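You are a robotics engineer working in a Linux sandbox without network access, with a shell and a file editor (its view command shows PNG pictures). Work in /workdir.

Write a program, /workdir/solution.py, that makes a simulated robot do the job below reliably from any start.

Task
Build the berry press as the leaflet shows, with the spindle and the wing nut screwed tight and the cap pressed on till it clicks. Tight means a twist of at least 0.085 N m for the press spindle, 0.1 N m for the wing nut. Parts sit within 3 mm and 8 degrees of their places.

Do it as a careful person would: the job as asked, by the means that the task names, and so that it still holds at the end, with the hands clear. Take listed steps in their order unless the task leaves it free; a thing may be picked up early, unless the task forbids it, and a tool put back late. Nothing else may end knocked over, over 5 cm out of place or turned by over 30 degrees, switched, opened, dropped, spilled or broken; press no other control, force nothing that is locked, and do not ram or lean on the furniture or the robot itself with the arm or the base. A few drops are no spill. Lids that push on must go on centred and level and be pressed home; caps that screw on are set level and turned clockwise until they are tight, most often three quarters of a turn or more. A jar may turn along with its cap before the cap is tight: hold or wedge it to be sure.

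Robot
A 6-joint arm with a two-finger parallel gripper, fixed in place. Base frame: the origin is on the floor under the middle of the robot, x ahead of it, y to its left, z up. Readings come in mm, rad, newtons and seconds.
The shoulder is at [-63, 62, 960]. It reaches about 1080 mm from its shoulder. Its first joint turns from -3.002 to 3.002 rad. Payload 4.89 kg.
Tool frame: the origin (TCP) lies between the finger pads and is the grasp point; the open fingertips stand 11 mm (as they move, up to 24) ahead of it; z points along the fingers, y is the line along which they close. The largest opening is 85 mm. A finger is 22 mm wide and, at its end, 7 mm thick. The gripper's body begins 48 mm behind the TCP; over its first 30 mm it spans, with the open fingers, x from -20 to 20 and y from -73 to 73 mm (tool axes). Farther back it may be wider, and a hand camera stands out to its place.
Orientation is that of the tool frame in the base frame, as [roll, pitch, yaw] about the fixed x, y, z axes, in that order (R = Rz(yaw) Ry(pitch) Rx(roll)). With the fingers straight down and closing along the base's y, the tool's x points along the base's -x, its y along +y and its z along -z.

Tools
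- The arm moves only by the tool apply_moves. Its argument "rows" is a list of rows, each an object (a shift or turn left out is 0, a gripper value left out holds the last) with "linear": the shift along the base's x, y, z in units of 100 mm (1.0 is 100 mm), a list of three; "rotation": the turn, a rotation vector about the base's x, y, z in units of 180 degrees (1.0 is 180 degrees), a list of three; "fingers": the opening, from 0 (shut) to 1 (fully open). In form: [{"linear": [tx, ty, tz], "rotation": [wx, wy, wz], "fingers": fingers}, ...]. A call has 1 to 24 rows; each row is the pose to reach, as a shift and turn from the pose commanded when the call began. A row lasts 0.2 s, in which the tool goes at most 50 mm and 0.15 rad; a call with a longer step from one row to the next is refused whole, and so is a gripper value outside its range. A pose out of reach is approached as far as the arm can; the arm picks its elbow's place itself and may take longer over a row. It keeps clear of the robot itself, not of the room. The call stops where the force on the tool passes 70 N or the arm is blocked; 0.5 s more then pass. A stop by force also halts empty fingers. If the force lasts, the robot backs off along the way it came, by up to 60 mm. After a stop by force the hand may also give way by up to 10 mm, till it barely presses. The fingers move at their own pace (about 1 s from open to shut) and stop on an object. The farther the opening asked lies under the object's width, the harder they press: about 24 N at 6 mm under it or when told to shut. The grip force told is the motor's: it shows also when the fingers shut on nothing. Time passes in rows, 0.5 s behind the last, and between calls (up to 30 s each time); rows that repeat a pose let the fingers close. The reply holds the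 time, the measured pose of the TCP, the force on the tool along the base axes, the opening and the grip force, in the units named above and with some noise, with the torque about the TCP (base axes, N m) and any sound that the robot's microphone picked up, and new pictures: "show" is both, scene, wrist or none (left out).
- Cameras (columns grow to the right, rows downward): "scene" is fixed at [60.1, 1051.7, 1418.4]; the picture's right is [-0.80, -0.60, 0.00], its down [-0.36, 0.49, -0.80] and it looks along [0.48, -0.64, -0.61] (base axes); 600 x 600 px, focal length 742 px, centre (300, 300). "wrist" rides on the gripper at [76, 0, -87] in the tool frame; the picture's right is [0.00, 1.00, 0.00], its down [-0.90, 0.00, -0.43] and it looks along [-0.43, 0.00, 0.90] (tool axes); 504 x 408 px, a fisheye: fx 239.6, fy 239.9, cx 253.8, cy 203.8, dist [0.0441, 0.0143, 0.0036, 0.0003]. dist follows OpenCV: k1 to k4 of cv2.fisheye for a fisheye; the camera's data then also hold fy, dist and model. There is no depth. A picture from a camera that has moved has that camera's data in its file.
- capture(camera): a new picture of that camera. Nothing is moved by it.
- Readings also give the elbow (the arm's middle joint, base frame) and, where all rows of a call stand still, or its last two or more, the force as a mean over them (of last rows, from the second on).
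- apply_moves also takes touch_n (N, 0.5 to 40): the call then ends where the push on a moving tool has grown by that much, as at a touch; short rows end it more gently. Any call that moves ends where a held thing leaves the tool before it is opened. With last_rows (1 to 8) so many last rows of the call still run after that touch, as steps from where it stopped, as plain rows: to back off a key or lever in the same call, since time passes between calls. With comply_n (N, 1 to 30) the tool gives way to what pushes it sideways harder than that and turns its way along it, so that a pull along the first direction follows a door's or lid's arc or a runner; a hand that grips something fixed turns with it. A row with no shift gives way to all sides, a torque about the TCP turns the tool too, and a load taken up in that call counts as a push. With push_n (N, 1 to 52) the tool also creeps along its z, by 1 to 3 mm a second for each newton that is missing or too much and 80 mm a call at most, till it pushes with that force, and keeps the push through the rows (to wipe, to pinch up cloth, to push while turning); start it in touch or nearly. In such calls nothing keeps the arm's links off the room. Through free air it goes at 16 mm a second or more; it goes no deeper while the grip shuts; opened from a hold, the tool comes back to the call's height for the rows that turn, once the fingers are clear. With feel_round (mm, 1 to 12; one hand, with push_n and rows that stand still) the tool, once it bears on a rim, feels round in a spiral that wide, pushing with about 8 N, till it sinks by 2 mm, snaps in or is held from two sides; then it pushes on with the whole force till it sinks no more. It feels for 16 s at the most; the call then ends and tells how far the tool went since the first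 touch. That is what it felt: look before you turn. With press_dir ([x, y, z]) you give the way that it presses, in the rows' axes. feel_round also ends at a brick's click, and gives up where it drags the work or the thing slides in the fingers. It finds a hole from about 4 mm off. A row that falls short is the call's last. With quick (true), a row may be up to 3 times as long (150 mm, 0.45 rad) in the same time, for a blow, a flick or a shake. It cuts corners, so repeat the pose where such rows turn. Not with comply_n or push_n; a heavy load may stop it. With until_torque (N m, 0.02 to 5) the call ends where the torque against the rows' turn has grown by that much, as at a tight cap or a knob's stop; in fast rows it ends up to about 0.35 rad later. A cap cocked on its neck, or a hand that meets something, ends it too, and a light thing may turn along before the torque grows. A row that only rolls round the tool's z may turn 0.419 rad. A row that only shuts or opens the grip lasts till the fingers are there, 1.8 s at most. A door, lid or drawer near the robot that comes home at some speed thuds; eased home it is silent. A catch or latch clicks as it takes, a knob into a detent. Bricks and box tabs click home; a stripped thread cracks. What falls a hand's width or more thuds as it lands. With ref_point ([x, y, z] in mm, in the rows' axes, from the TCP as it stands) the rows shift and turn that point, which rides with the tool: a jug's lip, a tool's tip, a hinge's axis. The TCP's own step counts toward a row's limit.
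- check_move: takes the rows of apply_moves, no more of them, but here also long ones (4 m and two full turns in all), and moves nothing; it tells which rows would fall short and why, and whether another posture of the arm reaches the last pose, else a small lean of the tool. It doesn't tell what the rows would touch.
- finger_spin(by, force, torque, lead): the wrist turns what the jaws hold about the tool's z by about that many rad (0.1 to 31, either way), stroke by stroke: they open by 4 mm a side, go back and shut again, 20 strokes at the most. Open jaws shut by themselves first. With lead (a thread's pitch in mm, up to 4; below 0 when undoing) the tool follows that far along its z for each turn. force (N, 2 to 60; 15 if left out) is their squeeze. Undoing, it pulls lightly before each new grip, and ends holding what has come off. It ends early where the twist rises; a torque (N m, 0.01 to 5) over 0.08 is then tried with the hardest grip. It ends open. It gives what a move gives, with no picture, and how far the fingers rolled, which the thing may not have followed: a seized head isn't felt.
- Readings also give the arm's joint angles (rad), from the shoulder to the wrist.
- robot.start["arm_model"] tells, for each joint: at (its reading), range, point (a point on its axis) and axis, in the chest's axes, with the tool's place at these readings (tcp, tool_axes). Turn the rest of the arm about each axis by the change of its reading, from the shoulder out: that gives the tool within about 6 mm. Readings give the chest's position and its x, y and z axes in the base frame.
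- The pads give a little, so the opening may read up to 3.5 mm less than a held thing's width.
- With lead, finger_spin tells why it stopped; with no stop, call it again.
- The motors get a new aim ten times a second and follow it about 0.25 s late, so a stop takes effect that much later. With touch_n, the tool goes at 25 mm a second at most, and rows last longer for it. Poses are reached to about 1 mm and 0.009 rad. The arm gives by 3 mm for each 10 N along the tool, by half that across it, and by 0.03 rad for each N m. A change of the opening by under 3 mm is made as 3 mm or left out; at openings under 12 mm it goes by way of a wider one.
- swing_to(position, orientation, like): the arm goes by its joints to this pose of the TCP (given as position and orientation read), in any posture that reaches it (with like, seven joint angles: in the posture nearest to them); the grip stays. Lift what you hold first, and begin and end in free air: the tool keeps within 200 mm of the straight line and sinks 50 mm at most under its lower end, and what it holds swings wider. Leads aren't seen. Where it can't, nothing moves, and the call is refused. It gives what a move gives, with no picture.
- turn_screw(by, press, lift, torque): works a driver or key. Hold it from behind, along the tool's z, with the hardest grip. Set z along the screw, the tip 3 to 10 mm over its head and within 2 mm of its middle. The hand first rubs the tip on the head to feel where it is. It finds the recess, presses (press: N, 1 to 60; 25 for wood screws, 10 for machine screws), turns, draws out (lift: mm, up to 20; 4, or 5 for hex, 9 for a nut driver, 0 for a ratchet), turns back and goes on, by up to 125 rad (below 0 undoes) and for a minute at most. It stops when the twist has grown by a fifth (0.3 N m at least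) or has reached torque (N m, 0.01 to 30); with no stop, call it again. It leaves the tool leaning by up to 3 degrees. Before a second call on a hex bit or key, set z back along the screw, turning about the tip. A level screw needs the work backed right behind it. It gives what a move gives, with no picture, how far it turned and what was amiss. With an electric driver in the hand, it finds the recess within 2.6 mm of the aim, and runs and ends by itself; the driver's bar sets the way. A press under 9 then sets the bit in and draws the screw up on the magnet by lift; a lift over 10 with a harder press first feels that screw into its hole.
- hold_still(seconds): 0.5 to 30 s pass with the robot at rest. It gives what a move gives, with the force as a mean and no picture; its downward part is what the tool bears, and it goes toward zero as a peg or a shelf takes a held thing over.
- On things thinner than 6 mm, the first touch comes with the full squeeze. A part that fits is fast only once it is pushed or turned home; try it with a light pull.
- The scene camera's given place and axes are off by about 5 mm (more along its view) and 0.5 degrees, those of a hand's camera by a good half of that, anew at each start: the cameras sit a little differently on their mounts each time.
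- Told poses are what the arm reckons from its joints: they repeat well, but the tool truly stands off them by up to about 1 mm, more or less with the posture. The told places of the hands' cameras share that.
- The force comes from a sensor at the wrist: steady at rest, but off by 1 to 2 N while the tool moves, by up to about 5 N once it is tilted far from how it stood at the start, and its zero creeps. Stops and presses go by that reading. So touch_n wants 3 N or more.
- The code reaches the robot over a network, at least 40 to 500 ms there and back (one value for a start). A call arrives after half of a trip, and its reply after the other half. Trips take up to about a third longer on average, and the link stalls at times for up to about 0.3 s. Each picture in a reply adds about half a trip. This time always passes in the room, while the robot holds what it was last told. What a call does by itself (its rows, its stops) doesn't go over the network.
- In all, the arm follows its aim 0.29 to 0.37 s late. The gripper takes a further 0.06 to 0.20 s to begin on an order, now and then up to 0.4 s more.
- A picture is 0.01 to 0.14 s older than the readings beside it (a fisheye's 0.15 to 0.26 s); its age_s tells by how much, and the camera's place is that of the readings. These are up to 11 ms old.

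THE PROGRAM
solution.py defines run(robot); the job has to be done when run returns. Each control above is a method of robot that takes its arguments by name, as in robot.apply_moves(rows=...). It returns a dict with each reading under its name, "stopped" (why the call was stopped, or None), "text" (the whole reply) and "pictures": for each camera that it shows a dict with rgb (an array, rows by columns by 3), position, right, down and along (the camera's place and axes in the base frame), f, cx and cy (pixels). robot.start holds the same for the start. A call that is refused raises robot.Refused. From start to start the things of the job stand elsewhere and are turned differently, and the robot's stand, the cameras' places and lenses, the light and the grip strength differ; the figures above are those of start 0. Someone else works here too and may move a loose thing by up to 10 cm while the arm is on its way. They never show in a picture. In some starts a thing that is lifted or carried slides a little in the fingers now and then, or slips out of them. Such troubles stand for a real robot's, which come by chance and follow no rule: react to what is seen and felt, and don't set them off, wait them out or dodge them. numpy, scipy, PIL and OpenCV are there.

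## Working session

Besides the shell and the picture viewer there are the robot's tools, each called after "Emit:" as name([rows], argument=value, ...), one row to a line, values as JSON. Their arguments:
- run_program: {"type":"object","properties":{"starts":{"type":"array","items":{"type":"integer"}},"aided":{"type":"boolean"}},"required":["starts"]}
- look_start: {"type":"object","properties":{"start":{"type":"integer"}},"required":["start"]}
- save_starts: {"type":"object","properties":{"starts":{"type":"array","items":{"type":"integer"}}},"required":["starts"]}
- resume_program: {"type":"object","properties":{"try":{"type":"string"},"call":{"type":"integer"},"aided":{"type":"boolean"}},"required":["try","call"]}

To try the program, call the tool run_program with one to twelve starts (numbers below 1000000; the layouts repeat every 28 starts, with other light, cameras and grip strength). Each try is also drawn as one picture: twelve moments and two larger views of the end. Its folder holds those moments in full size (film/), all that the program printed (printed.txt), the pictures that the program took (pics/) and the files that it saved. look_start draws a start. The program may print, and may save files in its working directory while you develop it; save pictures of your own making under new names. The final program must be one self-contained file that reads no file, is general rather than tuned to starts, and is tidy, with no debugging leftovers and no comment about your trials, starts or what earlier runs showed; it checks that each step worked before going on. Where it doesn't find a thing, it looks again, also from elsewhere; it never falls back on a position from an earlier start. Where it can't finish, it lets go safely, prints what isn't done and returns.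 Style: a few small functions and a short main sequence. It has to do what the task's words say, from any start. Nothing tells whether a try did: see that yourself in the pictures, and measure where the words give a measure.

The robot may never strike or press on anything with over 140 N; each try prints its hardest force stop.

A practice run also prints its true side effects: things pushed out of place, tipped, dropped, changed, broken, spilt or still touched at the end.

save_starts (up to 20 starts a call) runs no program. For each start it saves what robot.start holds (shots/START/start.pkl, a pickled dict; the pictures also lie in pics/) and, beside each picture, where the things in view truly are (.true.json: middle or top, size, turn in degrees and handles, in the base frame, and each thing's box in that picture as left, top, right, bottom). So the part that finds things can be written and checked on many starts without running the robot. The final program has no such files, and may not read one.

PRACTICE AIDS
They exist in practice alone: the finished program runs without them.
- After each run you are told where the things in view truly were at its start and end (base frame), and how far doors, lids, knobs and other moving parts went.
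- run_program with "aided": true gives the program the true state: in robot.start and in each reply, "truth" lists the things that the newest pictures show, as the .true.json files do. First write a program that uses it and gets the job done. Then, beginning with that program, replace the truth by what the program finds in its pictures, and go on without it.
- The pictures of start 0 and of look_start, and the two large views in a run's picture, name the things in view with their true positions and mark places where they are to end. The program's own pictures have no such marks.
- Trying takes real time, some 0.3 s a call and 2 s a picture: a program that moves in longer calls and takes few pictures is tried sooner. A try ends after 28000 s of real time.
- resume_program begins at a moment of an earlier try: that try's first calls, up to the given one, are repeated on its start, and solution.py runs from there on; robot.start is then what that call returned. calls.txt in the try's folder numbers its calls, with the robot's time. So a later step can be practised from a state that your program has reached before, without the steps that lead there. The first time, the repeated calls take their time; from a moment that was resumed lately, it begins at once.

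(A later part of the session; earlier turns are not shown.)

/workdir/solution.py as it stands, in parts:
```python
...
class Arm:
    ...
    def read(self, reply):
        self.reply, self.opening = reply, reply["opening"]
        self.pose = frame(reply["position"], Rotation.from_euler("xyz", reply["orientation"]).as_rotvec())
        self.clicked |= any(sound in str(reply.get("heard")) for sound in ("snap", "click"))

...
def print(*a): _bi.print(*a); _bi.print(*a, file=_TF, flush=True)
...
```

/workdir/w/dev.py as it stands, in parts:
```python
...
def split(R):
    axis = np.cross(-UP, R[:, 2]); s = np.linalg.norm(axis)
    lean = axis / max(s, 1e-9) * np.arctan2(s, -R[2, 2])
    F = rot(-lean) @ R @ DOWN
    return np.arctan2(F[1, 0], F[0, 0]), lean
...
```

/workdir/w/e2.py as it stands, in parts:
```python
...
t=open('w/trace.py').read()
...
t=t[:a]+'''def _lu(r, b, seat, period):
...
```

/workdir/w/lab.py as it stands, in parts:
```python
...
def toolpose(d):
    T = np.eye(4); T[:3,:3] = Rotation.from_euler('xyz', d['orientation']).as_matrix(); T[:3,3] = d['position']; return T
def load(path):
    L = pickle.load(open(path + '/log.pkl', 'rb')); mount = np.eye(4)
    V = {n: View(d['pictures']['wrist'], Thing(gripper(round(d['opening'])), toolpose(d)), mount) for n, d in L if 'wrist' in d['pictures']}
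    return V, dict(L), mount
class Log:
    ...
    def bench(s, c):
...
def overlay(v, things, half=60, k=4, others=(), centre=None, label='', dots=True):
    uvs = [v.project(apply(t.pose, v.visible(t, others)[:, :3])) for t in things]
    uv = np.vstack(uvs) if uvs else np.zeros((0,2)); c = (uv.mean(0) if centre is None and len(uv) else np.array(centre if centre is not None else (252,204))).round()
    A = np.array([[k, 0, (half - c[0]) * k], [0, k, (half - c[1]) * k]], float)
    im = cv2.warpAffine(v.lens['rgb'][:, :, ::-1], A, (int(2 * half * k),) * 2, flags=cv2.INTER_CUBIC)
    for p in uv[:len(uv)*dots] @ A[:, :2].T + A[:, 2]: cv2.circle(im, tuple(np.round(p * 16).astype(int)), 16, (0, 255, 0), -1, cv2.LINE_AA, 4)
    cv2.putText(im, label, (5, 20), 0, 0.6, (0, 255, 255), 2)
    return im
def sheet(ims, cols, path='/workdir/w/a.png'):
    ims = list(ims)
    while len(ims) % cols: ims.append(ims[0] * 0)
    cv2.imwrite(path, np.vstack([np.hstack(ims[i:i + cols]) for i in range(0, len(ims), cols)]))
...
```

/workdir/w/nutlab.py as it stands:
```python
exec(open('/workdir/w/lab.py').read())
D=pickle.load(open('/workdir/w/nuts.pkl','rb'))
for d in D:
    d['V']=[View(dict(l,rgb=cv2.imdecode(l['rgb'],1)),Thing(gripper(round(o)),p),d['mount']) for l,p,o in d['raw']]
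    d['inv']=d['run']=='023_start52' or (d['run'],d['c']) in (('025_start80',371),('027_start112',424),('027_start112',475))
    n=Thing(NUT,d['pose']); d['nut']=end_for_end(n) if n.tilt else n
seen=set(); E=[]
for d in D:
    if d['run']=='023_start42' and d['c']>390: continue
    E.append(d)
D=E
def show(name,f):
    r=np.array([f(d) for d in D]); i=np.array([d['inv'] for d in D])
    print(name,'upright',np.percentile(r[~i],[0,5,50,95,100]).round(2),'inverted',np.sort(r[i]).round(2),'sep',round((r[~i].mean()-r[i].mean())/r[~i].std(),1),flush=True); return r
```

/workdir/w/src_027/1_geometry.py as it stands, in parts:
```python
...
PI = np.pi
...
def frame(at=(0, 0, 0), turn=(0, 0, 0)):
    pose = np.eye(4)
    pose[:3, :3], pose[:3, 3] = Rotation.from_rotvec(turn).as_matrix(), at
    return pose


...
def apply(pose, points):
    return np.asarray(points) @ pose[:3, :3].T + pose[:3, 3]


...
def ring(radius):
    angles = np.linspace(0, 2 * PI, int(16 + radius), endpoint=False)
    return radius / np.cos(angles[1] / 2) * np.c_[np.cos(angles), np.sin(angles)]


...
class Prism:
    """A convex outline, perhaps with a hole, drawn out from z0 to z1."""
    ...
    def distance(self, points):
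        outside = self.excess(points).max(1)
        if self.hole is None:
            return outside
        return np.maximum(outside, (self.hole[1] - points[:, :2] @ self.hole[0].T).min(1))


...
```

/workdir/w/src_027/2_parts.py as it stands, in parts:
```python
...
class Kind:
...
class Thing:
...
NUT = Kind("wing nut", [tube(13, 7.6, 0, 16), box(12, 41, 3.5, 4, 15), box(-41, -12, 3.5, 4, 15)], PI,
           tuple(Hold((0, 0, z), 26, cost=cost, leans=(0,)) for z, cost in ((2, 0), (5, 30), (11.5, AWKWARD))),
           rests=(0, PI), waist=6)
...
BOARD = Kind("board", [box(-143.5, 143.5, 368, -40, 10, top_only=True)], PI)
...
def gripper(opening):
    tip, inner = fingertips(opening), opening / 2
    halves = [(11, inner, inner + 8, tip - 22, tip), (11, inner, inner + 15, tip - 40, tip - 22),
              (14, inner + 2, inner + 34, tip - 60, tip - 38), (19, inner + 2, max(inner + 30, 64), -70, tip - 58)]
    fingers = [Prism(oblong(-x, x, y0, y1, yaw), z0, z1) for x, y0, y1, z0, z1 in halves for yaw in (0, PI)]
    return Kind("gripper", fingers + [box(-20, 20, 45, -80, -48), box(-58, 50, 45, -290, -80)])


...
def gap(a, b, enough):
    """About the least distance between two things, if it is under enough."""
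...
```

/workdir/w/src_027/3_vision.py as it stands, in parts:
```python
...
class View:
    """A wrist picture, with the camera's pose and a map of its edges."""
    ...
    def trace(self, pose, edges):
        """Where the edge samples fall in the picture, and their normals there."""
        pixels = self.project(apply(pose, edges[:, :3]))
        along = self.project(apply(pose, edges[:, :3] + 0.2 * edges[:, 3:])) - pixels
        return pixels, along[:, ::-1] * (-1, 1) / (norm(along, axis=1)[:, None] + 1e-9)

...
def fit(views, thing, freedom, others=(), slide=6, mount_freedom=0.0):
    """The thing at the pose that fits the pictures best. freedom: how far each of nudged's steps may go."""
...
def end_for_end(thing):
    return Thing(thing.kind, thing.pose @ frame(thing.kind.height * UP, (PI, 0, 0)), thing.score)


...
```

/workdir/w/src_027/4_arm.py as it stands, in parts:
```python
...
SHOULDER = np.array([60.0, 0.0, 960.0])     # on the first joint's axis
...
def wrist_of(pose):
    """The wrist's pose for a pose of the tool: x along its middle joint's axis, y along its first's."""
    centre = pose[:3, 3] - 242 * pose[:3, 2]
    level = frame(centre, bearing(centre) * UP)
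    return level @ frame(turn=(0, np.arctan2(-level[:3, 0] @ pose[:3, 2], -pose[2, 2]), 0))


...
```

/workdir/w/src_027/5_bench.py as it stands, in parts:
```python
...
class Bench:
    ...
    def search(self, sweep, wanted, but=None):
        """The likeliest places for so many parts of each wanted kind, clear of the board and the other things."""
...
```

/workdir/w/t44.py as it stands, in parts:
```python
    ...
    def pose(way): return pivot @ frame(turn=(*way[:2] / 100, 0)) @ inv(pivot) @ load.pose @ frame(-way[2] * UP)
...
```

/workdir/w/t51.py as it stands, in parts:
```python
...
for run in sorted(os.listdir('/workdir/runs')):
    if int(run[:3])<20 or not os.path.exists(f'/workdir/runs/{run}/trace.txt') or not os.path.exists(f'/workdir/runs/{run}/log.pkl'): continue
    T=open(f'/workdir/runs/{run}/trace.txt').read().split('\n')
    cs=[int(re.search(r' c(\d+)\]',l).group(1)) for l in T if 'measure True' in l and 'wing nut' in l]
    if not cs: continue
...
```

```bash
cd /workdir && for s in 52 80 45 57 70; do echo == $s; grep -v -E 'stock|staves|^\[.*\]    (hoop|spindle|plate|block|cap|washer)' runs/028_start$s/trace.txt | sed -E 's/ +/ /g; s/ d\[.*//' | cut -c1-150; done
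```

```text
== 52
[ 57.4 c33] wing nut [482.5 120.4 755.9] yaw -0.0 tilt 0.0 s 0.43
[ 95.7 c37] measure True wing nut [482.6 121.3 755.9] yaw -0.0 tilt 0.0 s 0.49
[ 106.2 c45] SIDE 0
[ 106.2 c45] grip w 26 yaw 5 lean 50 gap 2.0 | yaw -0 lean 65 gap 4.8 | cost 20 0 62
[ 110.6 c47] stayed wing nut True
[ 114.4 c48] feel 1.7 touch [2.3 0.2] F [-1.5, 0.0, -1.3] o 40.3
the fingers missed the wing nut
[ 140.4 c64] measure True wing nut [475.4 121.7 755.9] yaw -0.0 tilt 0.0 s 0.49
[ 151.0 c72] SIDE 1
[ 151.0 c72] grip w 26 yaw 4 lean 50 gap 1.3 | yaw 0 lean 65 gap 4.8 | cost 20 0 68
[ 155.2 c74] stayed wing nut True
[ 158.9 c75] feel 1.8 touch [2.3 0.3] F [-1.4, 0.0, -1.6] o 40.3
the fingers missed the wing nut
[ 183.9 c91] measure True wing nut [466.8 121.9 755.8] yaw -0.0 tilt 0.0 s 0.48
[ 194.2 c99] SIDE 2
[ 194.2 c99] grip w 26 yaw 4 lean 50 gap 1.6 | yaw 0 lean 65 gap 4.8 | cost 20 0 66
[ 198.6 c101] stayed wing nut True
[ 202.4 c102] feel 1.9 touch [ 2. -0.] F [-1.1, 0.1, -1.6] o 40.0
the fingers missed the wing nut
[ 228.0 c118] measure True wing nut [458.2 121.7 755.9] yaw -0.0 tilt 0.0 s 0.49
[ 238.2 c126] SIDE 3
[ 238.2 c126] cpu 44 views 55
== 80
[ 60.6 c33] wing nut [482.1 121.4 739.7] yaw 4.4 tilt 0.0 s 0.44
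[ 99.2 c37] measure True wing nut [481.8 121.5 755.9] yaw -0.0 tilt 0.0 s 0.52
[ 110.8 c45] SIDE 0
[ 110.8 c45] grip w 26 yaw 5 lean 50 gap 1.3 | yaw -0 lean 65 gap 4.8 | cost 20 0 67
[ 115.7 c47] stayed wing nut True
[ 119.7 c48] feel 1.6 touch [1.8 0.2] F [0.2, -0.9, 2.3] o 40.8
[ 130.9 c53] feel 40.2 [0.4 1.4] F [-0.5, 0.2, 2.0] o 23.2
[ 132.3 c54] call apply_moves {'push_n': 10, 'press_dir': [0, 0, -1]} stopped: None heard: None [427.6, 196.1, 833.1] F [-0.6, 0.2, 1.9] T [0.03, 0.4,
[ 133.4 c55] feel 38.2 [0. 0.] F [-0.5, 0.3, 2.1] o 23.2
[ 146.2 c56] call apply_moves {'push_n': 10, 'press_dir': [0, 0, -1], 'feel_round': 4} stopped: None heard: None [427.6, 196.2, 833.2] F [-0.6, 0.0, 2
[ 147.3 c57] feel 38.2 [ 0. -0.1] F [-0.8, 0.0, 2.1] o 23.2
[ 148.4 c58] call apply_moves {'push_n': 10, 'press_dir': [0, 0, -1]} stopped: None heard: None [427.6, 196.2, 833.2] F [-0.5, 0.3, 1.9] T [0.02, 0.4,
[ 149.6 c59] feel 38.2 [ 0. -0.1] F [-0.8, 0.0, 2.2] o 23.2
[ 162.4 c60] call apply_moves {'push_n': 10, 'press_dir': [0, 0, -1], 'feel_round': 6} stopped: None heard: None [427.6, 196.1, 833.2] F [-1.0, 0.0, 2
the wing nut did not go in
[ 163.7 c61] cpu 35 views 23
== 45
[ 58.6 c32] wing nut [566.6 20.4 739.9] yaw 143.0 tilt 0.0 s 0.39
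[ 97.0 c36] measure True wing nut [566.3 20.7 739.8] yaw 143.3 tilt 0.0 s 0.46
[ 107.9 c44] SIDE 0
[ 107.9 c44] grip w 26 yaw -37 lean 40 gap 2.5 | yaw -30 lean 74 gap 9.8 | cost 0 0 52
[ 113.2 c46] stayed wing nut True
[ 116.5 c47] feel 6.7 touch [-4.6 3.3] F [-0.7, 0.5, -0.9] o 39.9
the fingers missed the wing nut
[ 140.4 c62] measure True wing nut [566.8 20.5 740.2] yaw 143.1 tilt 0.0 s 0.47
[ 151.2 c70] SIDE 1
[ 151.2 c70] grip w 26 yaw -37 lean 50 gap 2.6 | yaw 30 lean 65 gap 4.8 | cost 21 0 31
[ 156.1 c72] stayed wing nut True
[ 160.0 c73] feel -0.2 [0. 0.1] F [0.2, 0.1, 2.6] o 39.9
[ 171.6 c77] feel 19.4 [ 0.5 -0. ] F [0.9, -0.6, 0.8] o 26.1
[ 172.7 c78] call apply_moves {'push_n': 10, 'press_dir': [0, 0, -1]} stopped: None heard: None [530.1, 84.4, 814.5] F [0.8, -0.9, 0.8] T [-0.04, 0.27
[ 173.9 c79] feel 18.2 [-0.2 -0.3] F [0.8, -0.7, 0.0] o 26.1
[ 178.7 c80] call apply_moves {'push_n': 10, 'press_dir': [0, 0, -1], 'feel_round': 4} stopped: stopped in row 8: the arm was blocked (forearm on the 
[ 179.9 c81] feel 13.1 [ 0.1 -0.1] F [0.7, -0.7, 1.1] o 26.1
[ 181.0 c82] call apply_moves {'push_n': 10, 'press_dir': [0, 0, -1]} stopped: None heard: None [529.6, 84.2, 808.1] F [0.9, -0.8, 0.9] T [-0.05, 0.27
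[ 182.0 c83] feel 13.1 [0. 0.] F [0.5, -0.5, 0.8] o 26.1
[ 194.8 c84] call apply_moves {'push_n': 10, 'press_dir': [0, 0, -1], 'feel_round': 6} stopped: None heard: None [529.6, 84.2, 808.1] F [0.6, -0.7, 1.
[ 197.7 c86] DONE
[ 204.9 c90] measure False wing nut [547.5 92.3 766. ] yaw -0.0 tilt 0.0 s 0.03
[ 223.1 c102] measure True wing nut [516.7 78.1 765.9] yaw -0.0 tilt 0.0 s 0.47
[ 234.3 c110] SIDE 2
[ 234.3 c110] grip w 26 yaw 27 lean 40 gap 3.8 | yaw -30 lean 74 gap 9.8 | cost 1 1 19
[ 239.3 c112] stayed wing nut True
[ 243.1 c113] feel 0.6 [-0.2 0.4] F [0.1, -0.8, 0.9] o 40.5
[ 255.2 c117] feel 4.3 touch [ 0.3 -0.7] F [-0.3, 0.4, 3.2] o 26.1
[ 258.3 c119] DONE
[ 265.7 c123] measure False wing nut [553. 99. 769.5] yaw -41.1 tilt 122.7 s 0.03
[ 283.8 c135] measure True wing nut [573.6 78.4 765.9] yaw -0.0 tilt 0.0 s 0.48
[ 295.1 c143] SIDE 3
[ 295.1 c143] cpu 47 views 59
== 57
[ 118.7 c58] wing nut [461.1 176.1 740. ] yaw 151.8 tilt 0.0 s 0.41
[ 152.0 c62] measure True wing nut [461.4 179. 741.7] yaw 150.4 tilt 10.4 s 0.50
[ 161.5 c70] SIDE 0
[ 161.5 c70] grip w 26 yaw -30 lean 50 gap 0.0 | yaw 0 lean 65 gap 6.5 | cost 21 0 447
[ 161.5 c70] LAY
[ 161.5 c70] grip w 26 yaw 150 lean 17 gap -3.3 | yaw -0 lean 17 gap 5.0 | cost 18 53 2185
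[ 170.0 c73] stayed wing nut True
[ 173.0 c74] feel 3.6 touch [ 0.9 -1. ] F [-1.4, -1.4, 0.2] o 40.3
the fingers missed the wing nut
[ 197.8 c90] measure True wing nut [461.6 178.8 741.9] yaw 150.2 tilt 10.8 s 0.50
[ 207.2 c98] SIDE 1
[ 207.2 c98] grip w 26 yaw -30 lean 50 gap 0.3 | yaw -0 lean 65 gap 6.5 | cost 21 0 315
[ 207.2 c98] LAY
[ 207.2 c98] grip w 26 yaw 150 lean 17 gap -3.1 | yaw -0 lean 17 gap 5.1 | cost 18 50 2067
[ 215.9 c101] stayed wing nut True
[ 218.6 c102] feel 3.4 touch [ 0.2 -0.9] F [-1.0, -0.9, 0.5] o 40.0
the fingers missed the wing nut
[ 243.2 c118] measure True wing nut [461.4 178.9 741.8] yaw 150.3 tilt 10.4 s 0.50
[ 252.9 c126] SIDE 2
[ 252.9 c126] grip w 26 yaw -30 lean 50 gap 0.1 | yaw -0 lean 65 gap 6.5 | cost 21 0 408
[ 252.9 c126] LAY
[ 252.9 c126] grip w 26 yaw 150 lean 17 gap -3.3 | yaw -0 lean 17 gap 5.1 | cost 18 53 2147
[ 261.6 c129] stayed wing nut True
[ 264.3 c130] feel 3.8 touch [ 0.6 -0.5] F [-0.7, -1.9, -0.1] o 39.6
the fingers missed the wing nut
[ 288.3 c146] measure True wing nut [461.6 178.7 741.2] yaw 150.1 tilt 10.2 s 0.50
[ 297.8 c154] SIDE 3
[ 297.8 c154] cpu 73 views 67
== 70
[ 55.6 c32] wing nut [333.3 174.2 756.1] yaw -0.0 tilt 0.0 s 0.48
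[ 93.6 c36] measure True wing nut [333.7 175.5 740.1] yaw 25.0 tilt 0.0 s 0.49
[ 103.7 c44] SIDE 0
[ 103.7 c44] grip w 26 yaw 25 lean 50 gap -4.1 | yaw 0 lean 65 gap 4.8 | cost 20 0 2588
[ 103.7 c44] LAY
[ 103.7 c44] grip w 26 yaw 25 lean 34 gap -4.9 | yaw -30 lean 34 gap 2.5 | cost 36 0 2969
[ 108.4 c46] stayed wing nut True
[ 111.3 c47] feel 7.7 touch [5.6 2.3] F [0.1, -0.9, 0.3] o 40.0
the fingers missed the wing nut
[ 133.4 c62] measure True wing nut [333.7 175.5 740. ] yaw 24.9 tilt 0.0 s 0.51
[ 143.7 c70] SIDE 1
[ 143.7 c70] grip w 26 yaw 25 lean 50 gap -4.0 | yaw -0 lean 65 gap 4.8 | cost 20 0 2548
[ 143.7 c70] LAY
[ 143.7 c70] grip w 26 yaw 25 lean 34 gap -4.8 | yaw -30 lean 34 gap 2.5 | cost 36 0 2927
[ 148.4 c72] stayed wing nut True
[ 151.4 c73] feel 8.1 touch [5.3 2.1] F [0.2, -1.1, 0.3] o 40.0
the fingers missed the wing nut
[ 173.5 c88] measure True wing nut [334. 175.5 740.1] yaw 24.9 tilt 0.0 s 0.51
[ 183.5 c96] SIDE 2
[ 183.5 c96] grip w 26 yaw 25 lean 50 gap -4.0 | yaw -0 lean 65 gap 4.8 | cost 20 0 2551
[ 183.5 c96] LAY
[ 183.5 c96] grip w 26 yaw 25 lean 34 gap -4.8 | yaw -30 lean 34 gap 2.5 | cost 36 0 2929
[ 188.4 c98] stayed wing nut True
[ 191.5 c99] feel 7.6 touch [5.2 2.2] F [-0.4, -1.2, 0.3] o 40.4
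the fingers missed the wing nut
[ 213.7 c114] measure True wing nut [333.6 175.6 739.9] yaw 24.9 tilt 0.0 s 0.50
[ 223.8 c122] SIDE 3
[ 223.8 c122] cpu 46 views 55
```

```bash
cd /workdir/w && cat > t53.py <<'E'
exec(open('/workdir/w/lab.py').read())
def tx(L,c):
    y=L.calls[c][4]; print(c,y['position'],np.round(y['joint_angles'],2) if 'joint_angles' in y else [k for k in y],y.get('elbow'),[l for l in y['text'].split('\n') if l.split(':')[0].replace(' ','_') not in y and l.strip()])
for run,cs in (('028_start112',(37,38)),('028_start33',(37,38)),('028_start80',(52,53)),('028_start45',(76,77,80,117))):
    L=Log(run); print(run)
    for c in cs:
        if c in L.calls: tx(L,c)
E
python3 t53.py | cut -c1-600; grep -A14 'SITS washer' ../runs/025_start80/trace.txt | cut -c1-140; grep -h -B1 -E 'grip w.* lean [3-9][0-9] gap.*lean [3-9][0-9]' ../runs/025_start{76,78,82}/trace.txt ../runs/027_start122/trace.txt | grep -A1 cap | cut -c1-140; grep -l check_move *.py ../runs/*/solution.py | head
```

```text
028_start112
37 [535.2, 74.1, 798.0] ['stopped', 'text', 'time', 'position', 'orientation', 'wrist_force', 'mean force', 'torque', 'opening', 'grip_force', 'joint angles', 'elbow', "joints allow a turn about the tool's z of", 'chest position', 'chest axes'] [198.1, -11.0, 1361.9] ['mean force: [-0.04, -0.06, -0.08]', 'joint angles: [-0.126, 0.332, 0.0, 2.199, 2.527, 1.573, 1.398]', "joints allow a turn about the tool's z of: [1.571, -4.363]", 'chest position: [-0.1, 0.1, 960.0]', 'chest axes: [[1.0, 0.0, 0.0], [0.0, 1.0, 0.0], [0.0, 0.0, 1.0]]']
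028_start33
37 [527.1, -1.2, 797.4] ['stopped', 'text', 'time', 'position', 'orientation', 'wrist_force', 'mean force', 'torque', 'opening', 'grip_force', 'joint angles', 'elbow', "joints allow a turn about the tool's z of", 'chest position', 'chest axes'] [186.0, -30.9, 1365.0] ['mean force: [-0.27, 0.47, -0.46]', 'joint angles: [-0.293, 0.309, 0.0, 2.241, 2.548, 1.573, 1.471]', "joints allow a turn about the tool's z of: [1.571, -4.538]", 'chest position: [0.0, -0.1, 960.0]', 'chest axes: [[1.0, 0.0, 0.0], [0.0, 1.0, 0.0], [0.0, 0.0, 1.0]]']
028_start80
52 [427.5, 196.4, 838.9] ['stopped', 'text', 'time', 'position', 'orientation', 'wrist_force', 'torque', 'opening', 'grip_force', 'joint angles', 'elbow', "joints allow a turn about the tool's z of", 'chest position', 'chest axes'] [392.0, 126.0, 1193.8] ['joint angles: [0.344, 0.99, 0.0, 2.67, 4.765, 1.876, 0.148]', "joints allow a turn about the tool's z of: [2.793, -3.142]", 'chest position: [0.1, 0.0, 960.1]', 'chest axes: [[1.0, 0.0, 0.0], [0.0, 1.0, 0.0], [0.0, 0.0, 1.0]]']
53 [427.4, 196.0, 835.2] ['stopped', 'text', 'time', 'position', 'orientation', 'wrist_force', 'torque', 'opening', 'grip_force', 'joint angles', 'elbow', 'out of reach, approached as far as the arm can', "joints allow a turn about the tool's z of", 'chest position', 'chest axes'] [393.0, 130.0, 1189.9] ['joint angles: [0.353, 0.998, 0.0, 2.663, 4.763, 1.892, 0.157]', 'out of reach, approached as far as the arm can: row 2 (row 2: joint 4 at its end (1 is at the shoulder); short by 5.0 mm and 0.0 rad)', "joints allow a turn about the tool's z of: [2.793, -3.142]", 'chest position: [0.1, 0.0, 96
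028_start45
76 [529.6, 84.3, 838.0] ['stopped', 'text', 'time', 'position', 'orientation', 'wrist_force', 'torque', 'opening', 'grip_force', 'joint angles', 'elbow', "joints allow a turn about the tool's z of", 'chest position', 'chest axes'] [334.0, -172.9, 1234.8] ['joint angles: [-0.585, 0.866, 0.0, 2.667, 4.292, 0.63, -0.703]', "joints allow a turn about the tool's z of: [3.665, -2.269]", 'chest position: [0.2, 0.0, 959.9]', 'chest axes: [[1.0, 0.0, 0.0], [0.0, 1.0, 0.0], [0.0, 0.0, 1.0]]']
77 [530.0, 84.4, 814.4] ['stopped', 'text', 'time', 'position', 'orientation', 'wrist_force', 'torque', 'opening', 'grip_force', 'joint angles', 'elbow', 'out of reach, approached as far as the arm can', "joints allow a turn about the tool's z of", 'chest position', 'chest axes'] [356.9, -187.9, 1200.0] ['joint angles: [-0.585, 0.972, 0.0, 2.637, 4.365, 0.632, -0.703]', "out of reach, approached as far as the arm can: row 8 (row 8: the arm would meet the robot's body; short by 3.0 mm and 0.0 rad)", "joints allow a turn about the tool's z of: [3.665, -2.269]", 'chest position: [0.2, 0.0, 959.9]
80 [529.5, 84.3, 808.0] ['stopped', 'text', 'time', 'position', 'orientation', 'wrist_force', 'mean force', 'torque', 'opening', 'grip_force', 'joint angles', 'elbow', 'out of reach, approached as far as the arm can', "joints allow a turn about the tool's z of", 'the forearm leant on something, up to 75 N', 'chest position', 'chest axes', 'hardest press of base, trunk or arm so far', 'stops so far', 'stopped in row 8'] [361.9, -191.0, 1189.9] ['mean force: [1.03, -0.65, 0.7]', 'joint angles: [-0.585, 1.0, 0.0, 2.628, 4.386, 0.632, -0.703]', "out of reach, approached as far as the arm can: row 
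117 [570.4, 83.0, 795.6] ['stopped', 'text', 'time', 'position', 'orientation', 'wrist_force', 'torque', 'opening', 'grip_force', 'joint angles', 'elbow', "joints allow a turn about the tool's z of", 'chest position', 'chest axes', 'hardest press of base, trunk or arm so far', 'stops so far', 'stopped in row 14'] [409.1, -77.0, 1190.2] ['joint angles: [-0.236, 0.998, 0.0, 1.21, 0.922, 1.295, 0.079]', "joints allow a turn about the tool's z of: [2.967, -3.142]", 'chest position: [0.2, 0.0, 959.9]', 'chest axes: [[1.0, 0.0, 0.0], [0.0, 1.0, 0.0], [0.0, 0.0, 1.0]]', 'hardest press of base, trunk 
[ 923.3 c367]   SITS washer True d[-0.1 -0.6 -1.3] r[ 0.5 -0.3  0. ] s 0.46
[ 930.5 c371] measure True wing nut [482.3 121.4 755.9] yaw -0.0 tilt 0.0 s 0.52 d[ 0.3 -0.1 16.2] r[-180.     0.4    0. ] [0.53, 0.5]
[ 930.5 c371]   grip w 26 yaw 5 lean 50 gap 1.3 | yaw 90 lean 65 gap 4.8 | cost 21 0 68
[ 935.6 c373]   stayed wing nut True d[-0.1  0.4  0. ] r[-0.   0.  -0.2] s 0.55
[ 939.5 c374]   feel 1.3 touch [2.1 0.5] F [0.3, -0.6, 2.2] o 40.0
[ 951.9 c379]   feel 6.9 touch [-1.2  0.2] F [-2.8, 0.0, 5.5] o 22.8
[ 954.4 c380]    call apply_moves {'push_n': 10, 'press_dir': [0, 0, -1]} stopped: None heard: None [474.4, 171.4, 800.3] F [-2.7, -0.8, 8.8
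[ 965.5 c386] measure False wing nut [482.1 197.6 750. ] yaw -86.8 tilt 0.0 s 0.01 d[-35.9   8.  -11.2] r[ 1.8 65.   2.5] []
[ 983.8 c398] measure True wing nut [473.9 170.9 749.9] yaw 90.2 tilt 0.0 s 0.55 d[ 0.3  0.3 16. ] r[179.9  -4.6  -0. ] [0.56, 0.52]
[ 983.8 c398]   grip w 26 yaw 90 lean 0 gap 3.1 | yaw 7 lean 0 gap 6.0 | cost 0 1 24
[ 989.2 c400]   stayed wing nut True d[-0.2  0.1  0. ] r[0. 0. 0.] s 0.50
[ 992.2 c401]   feel -0.4  [ 0.2 -0.5] F [0.1, -0.3, 0.2] o 40.4
[1003.6 c406]   stayed pan True d[-0.6 -0.3  0. ] r[0. 0. 0.] s 0.34
[1008.1 c408]   feel 4.8 touch [-0.4  0.1] F [-0.5, 0.2, 0.5] o 25.9
[1013.8 c409]    call apply_moves {'push_n': 5} stopped: None heard: None [473.1, 531.3, 920.8] F [0.5, -3.2, 2.4] T [0.0, 0.04, 0.02] o 25.
[1005.1 c453] measure True cap [369.  140.5 750.5] yaw -93.7 tilt 90.0 s 0.47 d[ 0.4 10.7 10.4] r[ 72.1  67.4 -72.1] [0.51, 0.43]
[1005.1 c453]   grip w 21.6 yaw 86 lean 50 gap 2.8 | yaw 90 lean 40 gap 3.1 | cost 0 2 26
--
[1089.2 c471] measure True cap [364.   83.2 750.5] yaw 46.1 tilt 90.0 s 0.56 d[-0.1  0.4 -0.3] r[1.8 0.  0. ] [0.48, 0.57]
[1089.2 c471]   grip w 21.6 yaw 46 lean 50 gap 2.9 | yaw -30 lean 40 gap 3.1 | cost 21 0 26
--
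[1252.9 c498] measure True cap [433.1 106.8 758.8] yaw 0.0 tilt 0.0 s 0.53 d[ 0.4 -0.5 -0.1] r[-0.  0. -0.] [0.55, 0.48]
[1252.9 c498]   grip w 21.6 yaw -30 lean 40 gap 3.4 | yaw -30 lean 50 gap 2.8 | cost 0 1 22
--
[1284.0 c511] measure True cap [417.6 197.1 760.5] yaw -29.5 tilt 90.0 s 0.51 d[-1.2 -0.2 17.3] r[  -0.3 -179.7   -0.5] [0.42, 0.54]
[1284.0 c511]   grip w 21.6 yaw -29 lean 50 gap 2.9 | yaw -30 lean 40 gap 3.1 | cost 20 0 25
--
[1313.9 c524] measure True cap [423.6 195.6 768.8] yaw -0.0 tilt 0.0 s 0.50 d[-1.5  1.  17.3] r[173.7  46.8   0.2] [0.46, 0.49]
[1313.9 c524]   grip w 21.6 yaw -30 lean 50 gap 2.6 | yaw -30 lean 40 gap 4.3 | cost 0 1 28
--
[1344.5 c537] measure True cap [433.2 188.7 760.7] yaw 150.4 tilt 90.0 s 0.50 d[-1.5  0.2 -1.3] r[  -0.1    0.8 -180. ] [0.41, 0.53]
[1344.5 c537]   grip w 21.6 yaw -30 lean 40 gap 4.6 | yaw -30 lean 50 gap 1.6 | cost 0 1 15
--
[1088.0 c481] measure True cap [409.4   4.5 760.9] yaw 62.7 tilt 178.2 s 0.64 d[ 0.6 -1.3 -2.2] r[-1.5  0.9  0. ] [0.68, 0.52]
[1088.0 c481]   grip w 21.6 yaw -60 lean 50 gap 4.4 | yaw -60 lean 38 gap 5.2 | cost 0 1 16
--
[1115.7 c494] measure True cap [429.6  88.5 760.6] yaw 120.7 tilt 90.0 s 0.55 d[-1.   1.   0.9] r[  5.5  -0.9 179.8] [0.52, 0.51]
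[1115.7 c494]   grip w 21.6 yaw -59 lean 50 gap 3.0 | yaw -60 lean 40 gap 3.1 | cost 0 1 24
```

```bash
cd /workdir/w && cat > t53.py <<'E'
exec(open('/workdir/w/lab.py').read())
S=pickle.load(open(glob.glob('/workdir/shots/*/start.pkl')[0],'rb')); m=S['arm_model']; print(m if len(str(m))<1800 else str(m)[:1800])
def stretch(p): return norm(apply(wrist_of(p), (-99.7, -133.3, 0)) - SHOULDER)
for run in ('028_start112','028_start78','028_start80','028_start45','025_start78'):
    L=Log(run); print(run); R=[]
    for c,e in L.calls.items():
        y=e[4]; p=toolpose(y); k='out of reach, approached as far as the arm can'
        R.append((y['joint angles'][3],stretch(p),c,p[:3,3],apply(wrist_of(p), (-99.7, -133.3, 0))[2],str(y.get(k,''))[:70]))
    seen=set()
    for r in sorted(R,key=lambda r:-r[0])[:3]+[r for r in R if r[5]]:
        if (round(r[1]/4),r[5][16:40]) in seen: continue
        seen.add((round(r[1]/4),r[5][16:40])); print('  q%.2f stretch %.0f c%d'%r[:3],r[3].round(),'z %.0f'%r[4],r[5])
    if run=='028_start45': print(L.calls[80][4]['stopped'], L.calls[80][4]['the forearm leant on something, up to 75 N'])
E
python3 t53.py | cut -c1-1900
```

```text
{'at': [0.77859, -0.07016, 0.0, 1.89717, 1.82841, 1.57097, 0.77807], 'range': [[-2.96706, 2.96706], [-1.65806, 1.95477], [0.0, 0.0], [0.03491, 2.86234], [-1.15192, 4.76475], [-2.96706, 2.96706], [-3.05433, 3.05433]], 'point': [[60.0, 0.0, 0.0], [-36.9, 98.2, 0.0], [-36.9, 98.2, 0.0], [33.9, -15.9, 424.0], [303.8, 250.4, 324.6], [214.6, 340.8, 324.6], [285.9, 411.1, 224.7]], 'axis': [[0.0, 0.0, 1.0], [-0.7023, 0.7119, 0.0], [0.0, 0.0, 0.0], [-0.7023, 0.7119, 0.0], [0.7023, -0.7119, 0.0], [-0.7119, -0.7023, -0.0013], [0.001, 0.0008, -1.0]], 'slides': [False, False, False, False, False, False, False], 'tcp': [286.1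, 411.2, 82.7], 'tool_axes': [[-1.0, -0.0005, -0.001], [-0.0005, 1.0, 0.0008], [0.001, 0.0008, -1.0]]}
028_start112
  q2.78 stretch 151 c52 [397.  68. 810.] z 1009 row 5 (row 5: the arm would meet the robot's body; short by 12.0 mm an
  q2.78 stretch 152 c53 [397.  68. 810.] z 1009 
028_start78
  q2.79 stretch 149 c64 [358. 113. 808.] z 1022 row 4 (row 4: the arm would meet the robot's body; short by 5.0 mm and
  q2.78 stretch 150 c65 [358. 113. 808.] z 1023 
  q2.78 stretch 150 c42 [358. 113. 807.] z 1022 row 4 (row 4: the arm would meet the robot's body; short by 5.0 mm and
028_start80
  q2.67 stretch 194 c52 [428. 196. 839.] z 853 
  q2.66 stretch 197 c53 [427. 196. 835.] z 850 row 2 (row 2: joint 4 at its end (1 is at the shoulder); short by 5.0 
  q2.66 stretch 198 c54 [428. 196. 833.] z 848 row 3 (row 3: the arm would meet the robot's body; short by 0.0 mm and
  q2.66 stretch 198 c56 [428. 196. 833.] z 848 row 1, 2, 3, 4, 5, 6, 7, 8 (row 1: the arm would meet the robot's body
028_start45
  q2.76 stretch 158 c111 [481.  59. 808.] z 952 
  q2.69 stretch 187 c115 [503.  72. 797.] z 938 
  q2.64 stretch 208 c77 [530.  84. 814.] z 850 row 8 (row 8: the arm would meet the robot's body; short by 3.0 mm and
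  q2.63 stretch 210 c80 [530.  84. 808.] z 843 row 1, 2, 3, 4, 5, 6, 7, 8 (row 1: the arm would meet the robot's body
  q2.63 stretch 210 c81 [530.  84. 808.] z 843 row 2 (row 2: the arm would meet the robot's body; short by 6.0 mm and
stopped in row 8: the arm was blocked (forearm on the robot's body); the commanded pose is now the measured one 
025_start78
  q2.68 stretch 189 c361 [327.  93. 832.] z 1074 
  q2.67 stretch 196 c365 [311. 120. 772.] z 998 
```

```bash
cd /workdir/w && cat > t54.py <<'E'
exec(open('/workdir/w/lab.py').read())
import re
D=[]
for s in (112,33,78,52,80,45,57,70):
    run=f'028_start{s}'; L=Log(run); T=open(f'/workdir/runs/{run}/trace.txt').read().split('\n')
    cs=[int(re.search(r' c(\d+)\]',l).group(1)) for l in T if 'measure True' in l]
    for c in cs[:1 if s in (112,33,78) else 4]:
        i=L.ids.index(c); b=L.bench(L.ids[i+1]); nut=[t for t in b.loose if t.kind is NUT][0]
        n=2 if s in (112,33,78) else 4
        raw=[L.raw[k][2:5] for k in L.ids[i-1:i+1+n]]
        D.append(dict(run=run,c=c,raw=raw,mount=L.mount.copy(),pose=nut.pose))
pickle.dump(D,open('nuts2.pkl','wb'))
ims=[]
for d in D:
    V=[View(dict(l,rgb=cv2.imdecode(l['rgb'],1)),Thing(gripper(round(o)),p),d['mount']) for l,p,o in d['raw']]
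    if d['run'][9:] in ('52','57','70') and d['c']>62 or d['run'][9:]=='70' and d['c']>40 or d['run'][9:]=='52' and d['c']>40: continue
    for v in V[2:4]: ims.append(overlay(v,[Thing(NUT,d['pose'])],half=70,k=1.8,dots=False,label=f"{d['run'][9:]} {d['c']}"))
sheet(ims,6)
E
python3 t54.py
```

```text
(no output)
```

View /workdir/w/a.png

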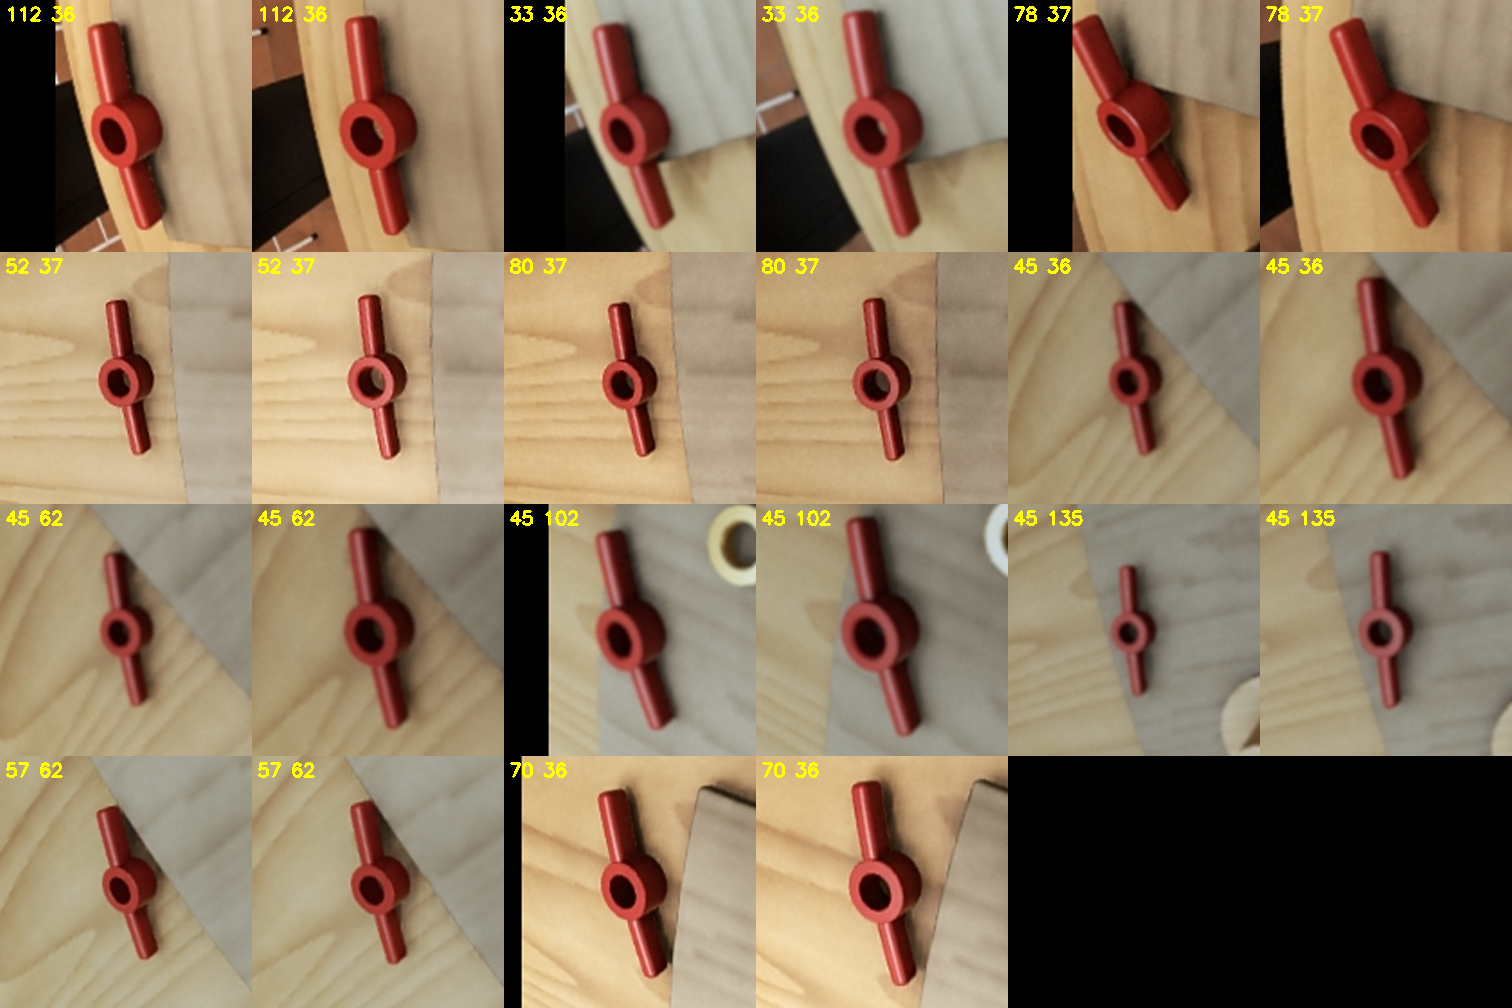

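```bash
cd /workdir/w && cat > nutlab2.py <<'E'
exec(open('/workdir/w/nutlab.py').read())
D1=D; D=pickle.load(open('/workdir/w/nuts2.pkl','rb'))
for d in D:
    d['V']=[View(dict(l,rgb=cv2.imdecode(l['rgb'],1)),Thing(gripper(round(o)),p),d['mount']) for l,p,o in d['raw']]
    d['inv']=d['run'][9:] in ('52','80') or (d['run'][9:],d['c'])==('45',102)
    n=Thing(NUT,d['pose']); d['nut']=end_for_end(n) if n.tilt else n
D2=D
E
cat > t55.py <<'E'
exec(open('/workdir/w/nutlab2.py').read())
HUB=Kind('hub',NUT.solids[:1]); WB=Kind('w',NUT.solids[1:])
def rounded(a,b,r):
    c=ring(r); return c+np.sign(c.round(6)+1e-9)*(a-r,b-r)
def wings(r,hw=3.5,x1=40.5,x0=12):
    o=rounded(5.5,hw,r); return Kind('w',[Prism(o,x0,x1),Prism(o,-x1,-x0)])
def f(d,W,ids):
    V=[d['V'][i] for i in ids if i<len(d['V'])]; hub=fit(V,Thing(HUB,d['nut'].pose),(3,3,3,0,0,0),[Thing(WB,d['nut'].pose)],2)
    off=frame((0,0,-1.5)) if W is WB else frame((0,0,8),(0,PI/2,0))
    w=fit(V,Thing(W,hub.pose@off),(0,0,4,0,0,3),[hub],0)
    return (inv(hub.pose)@w.pose)[2,3]-off[2,3]
def g(d,ids):
    V=[d['V'][i] for i in ids if i<len(d['V'])]
    a,b=(fit(V,w,(2,2,2,3,3,3),(),2).score for w in (d['nut'],end_for_end(d['nut']))); return 10*(a-b)
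k=[i for i,d in enumerate(D) if (d['run'][9:],d['c'])==('45',135)][0]
for ids in ((0,1),(0,1,2),(0,1,3),(0,1,3,4),(0,1,2,5),(3,4)):
    print(ids)
    print('  ',show('  score',lambda d:g(d,ids))[k].round(1))
    print('  ',show('  box',lambda d:f(d,WB,ids))[k].round(1))
    W=wings(2.5,4); print('  ',show('  round',lambda d:f(d,W,ids))[k].round(1))
E
time python3 t55.py | paste - - - - - - - | sed 's/\t  \([a-z]\)/\n  \1/g'
```

```text
(0, 1)
  score upright [-0.31 -0.21  0.58  0.98  1.3 ] inverted [-0.9  -0.69 -0.69 -0.61 -0.55 -0.47] sep 3.2	   -0.2
  box upright [-0.62 -0.39  1.66  2.33  2.38] inverted [-2.52 -2.43 -2.4  -2.14 -1.94  0.49] sep 3.9	   -0.3
  round upright [-0.59  0.7   1.75  2.15  2.24] inverted [-2.25 -2.21 -2.21 -1.85 -1.58  0.18] sep 5.0	   -0.6
(0, 1, 2)
  score upright [0.31 0.56 0.96 1.35 1.48] inverted [-1.51 -1.19 -0.94 -0.91 -0.89 -0.85] sep 7.0	   0.3
  box upright [0.41 1.08 1.82 2.31 2.81] inverted [-1.29 -1.26 -1.23 -1.1  -1.01 -0.99] sep 6.1	   2.8
  round upright [-0.08  1.12  2.02  2.58  3.07] inverted [-1.47 -1.37 -1.32 -1.19 -0.94 -0.41] sep 4.7	   3.1
(0, 1, 3)
  score upright [0.35 0.51 0.94 1.55 1.58] inverted [-1.42 -1.19 -1.02 -0.97 -0.72 -0.34] sep 4.9	   0.3
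  box upright [-0.42  0.94  1.9   2.25  2.35] inverted [-1.63 -1.58 -1.34 -1.27 -1.01 -0.43] sep 4.7	   2.4
  round upright [1.71 1.74 2.04 2.45 2.79] inverted [-1.7  -1.65 -1.33 -1.26 -0.97 -0.52] sep 12.8	   2.8
(0, 1, 3, 4)
  score upright [0.58 0.59 0.92 1.56 1.58] inverted [-1.32 -1.08 -1.07 -1.04 -0.9  -0.36] sep 5.5	   0.6
  box upright [-0.42 -0.32  1.81  2.12  2.2 ] inverted [-1.13 -1.02 -0.98 -0.95 -0.91 -0.6 ] sep 3.1	   -0.3
  round upright [-0.95 -0.18  2.01  2.22  2.28] inverted [-1.19 -1.16 -1.15 -1.03 -1.02 -0.71] sep 3.1	   0.2
(0, 1, 2, 5)
  score upright [0.43 0.48 0.91 1.38 1.48] inverted [-1.62 -1.36 -1.29 -1.23 -1.16 -0.61] sep 7.7	   0.4
  box upright [0.41 1.1  1.76 1.96 1.99] inverted [-1.13 -1.04 -1.03 -1.01 -1.01 -0.98] sep 7.2	   2.0
  round upright [-1.34 -0.81  1.71  2.31  2.32] inverted [-1.25 -1.16 -1.12 -1.08 -1.04 -0.49] sep 1.7	   -1.3
(3, 4)
  score upright [0.56 0.58 1.45 2.14 2.2 ] inverted [-2.09 -1.4  -1.33 -1.28 -1.24 -1.06] sep 4.9	   0.6
  box upright [-0.53 -0.3   1.92  2.    2.04] inverted [-0.82 -0.74 -0.71 -0.67 -0.65 -0.6 ] sep 2.9	   -0.2
  round upright [-2.49 -2.19  1.84  2.09  2.11] inverted [-0.98 -0.87 -0.83 -0.81 -0.79 -0.78] sep 1.2	   0.3
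real	0m29.843s
user	0m28.872s
sys	0m1.168s
```

```bash
cd /workdir/w && cat > t55.py <<'E'
exec(open('/workdir/w/nutlab2.py').read())
def g(d,ids,free):
    V=[d['V'][i] for i in ids if i<len(d['V'])] or d['V'][2:3]
    a,b=(fit(V,w,free,(),2).score for w in (d['nut'],end_for_end(d['nut']))); return 10*(a-b)
for free in ((2,2,2,3,3,3),(2,2,1,0,0,3)):
  for ids in ((2,),(3,),(4,),(5,),(2,5),(3,4)): show(f'{free} {ids}',lambda d:g(d,ids,free))
E
time python3 t55.py
```

```text
(2, 2, 2, 3, 3, 3) (2,) upright [0.62 0.62 1.22 2.12 2.2 ] inverted [-2.09 -2.02 -1.66 -0.99 -0.94 -0.9 ] sep 4.9
(2, 2, 2, 3, 3, 3) (3,) upright [0.57 0.7  1.65 2.74 2.74] inverted [-1.78 -1.67 -1.19 -0.95 -0.75 -0.73] sep 4.1
(2, 2, 2, 3, 3, 3) (4,) upright [0.33 0.38 0.89 1.69 2.2 ] inverted [-1.76 -1.75 -1.46 -1.34 -1.04 -0.86] sep 4.5
(2, 2, 2, 3, 3, 3) (5,) upright [0.39 0.47 0.85 1.81 2.2 ] inverted [-2.33 -2.14 -1.97 -1.84 -1.78 -1.16] sep 5.8
(2, 2, 2, 3, 3, 3) (2, 5) upright [0.55 0.58 1.01 2.26 2.35] inverted [-2.48 -2.14 -1.76 -1.6  -1.5  -1.34] sep 5.0
(2, 2, 2, 3, 3, 3) (3, 4) upright [0.56 0.58 1.45 2.14 2.2 ] inverted [-2.09 -1.4  -1.33 -1.28 -1.24 -1.06] sep 4.9
(2, 2, 1, 0, 0, 3) (2,) upright [0.49 0.56 1.57 2.42 2.5 ] inverted [-2.61 -2.18 -2.02 -1.17 -1.02 -0.85] sep 4.6
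(2, 2, 1, 0, 0, 3) (3,) upright [0.61 0.69 1.82 2.59 2.63] inverted [-1.87 -1.83 -1.27 -0.81 -0.8  -0.77] sep 4.8
(2, 2, 1, 0, 0, 3) (4,) upright [0.42 0.53 1.3  1.68 1.69] inverted [-2.17 -1.91 -1.86 -1.85 -1.57 -1.02] sep 7.6
(2, 2, 1, 0, 0, 3) (5,) upright [0.53 0.57 1.01 1.62 1.69] inverted [-2.32 -2.16 -2.   -1.94 -1.79 -1.77] sep 7.8
(2, 2, 1, 0, 0, 3) (2, 5) upright [0.37 0.47 1.14 2.12 2.19] inverted [-3.07 -2.55 -1.75 -1.68 -1.65 -1.38] sep 5.6
(2, 2, 1, 0, 0, 3) (3, 4) upright [0.61 0.98 1.69 2.16 2.17] inverted [-2.21 -2.21 -1.89 -1.81 -1.56 -1.18] sep 7.7
real	0m15.770s
user	0m14.772s
sys	0m1.180s
```

```bash
cd /workdir/w && cat > t56.py <<'E'
exec(open('/workdir/w/lab.py').read())
def dense(kind):
    P=[kind.points]
    for s in kind.solids:
        for c in s.outline: P.append(np.c_[np.tile(c,(40,1)),np.linspace(s.z0,s.z1,40)])
    return np.vstack(P)
for run,cs in (('028_start52',(48,75,102)),('028_start80',(48,)),('028_start45',(47,73,113)),('028_start70',(47,)),('028_start57',(74,))):
    L=Log(run)
    for c in cs:
        y=L.calls[c][4]; p=toolpose(y); b=L.bench(max(i for i in L.ids if i<c)); nut=[t for t in b.loose if t.kind is NUT][0]
        g=gripper(round(y['opening'])); P=dense(g); W=apply(p,P)
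        d=BOARD.solids[0].distance(apply(inv(b.board.pose),W)); k=d.argmin()
        dn=np.min([s.distance(apply(inv(nut.pose),W)) for s in NUT.solids],0)
        print(run,c,'touch' if y['stopped'] else 'free ','old gap %.1f new %.1f at'%(gap(Thing(g,p),b.board,10),d[k]),P[k].round(1),'table %.1f'%(W[:,2].min()-740),'nut %.1f'%dn.min())
E
python3 t56.py
```

```text
028_start52 48 touch old gap 1.9 new 1.2 at [-11.   28.   11.3] table 3.8 nut 7.0
028_start52 75 touch old gap 1.2 new 1.1 at [-11.   28.   11.3] table 4.1 nut 6.8
028_start52 102 touch old gap 1.7 new 1.2 at [-11.   28.   11.3] table 3.9 nut 6.8
028_start80 48 touch old gap 0.8 new 0.2 at [-11.   28.5  12.3] table 4.0 nut 7.4
028_start45 47 touch old gap 0.8 new 0.8 at [11. 28. 22.] table 10.3 nut 6.8
028_start45 73 free  old gap 7.6 new 7.6 at [ 7.3 28.  22. ] table 2.4 nut 6.9
028_start45 113 free  old gap 4.4 new 4.4 at [ 11. -28.  22.] table 14.4 nut 6.4
028_start70 47 touch old gap 0.2 new 0.2 at [-11.  20.  22.] table 10.2 nut 6.6
028_start57 74 touch old gap -0.6 new -0.6 at [ -0. -28.  22.] table 5.9 nut 6.5
```

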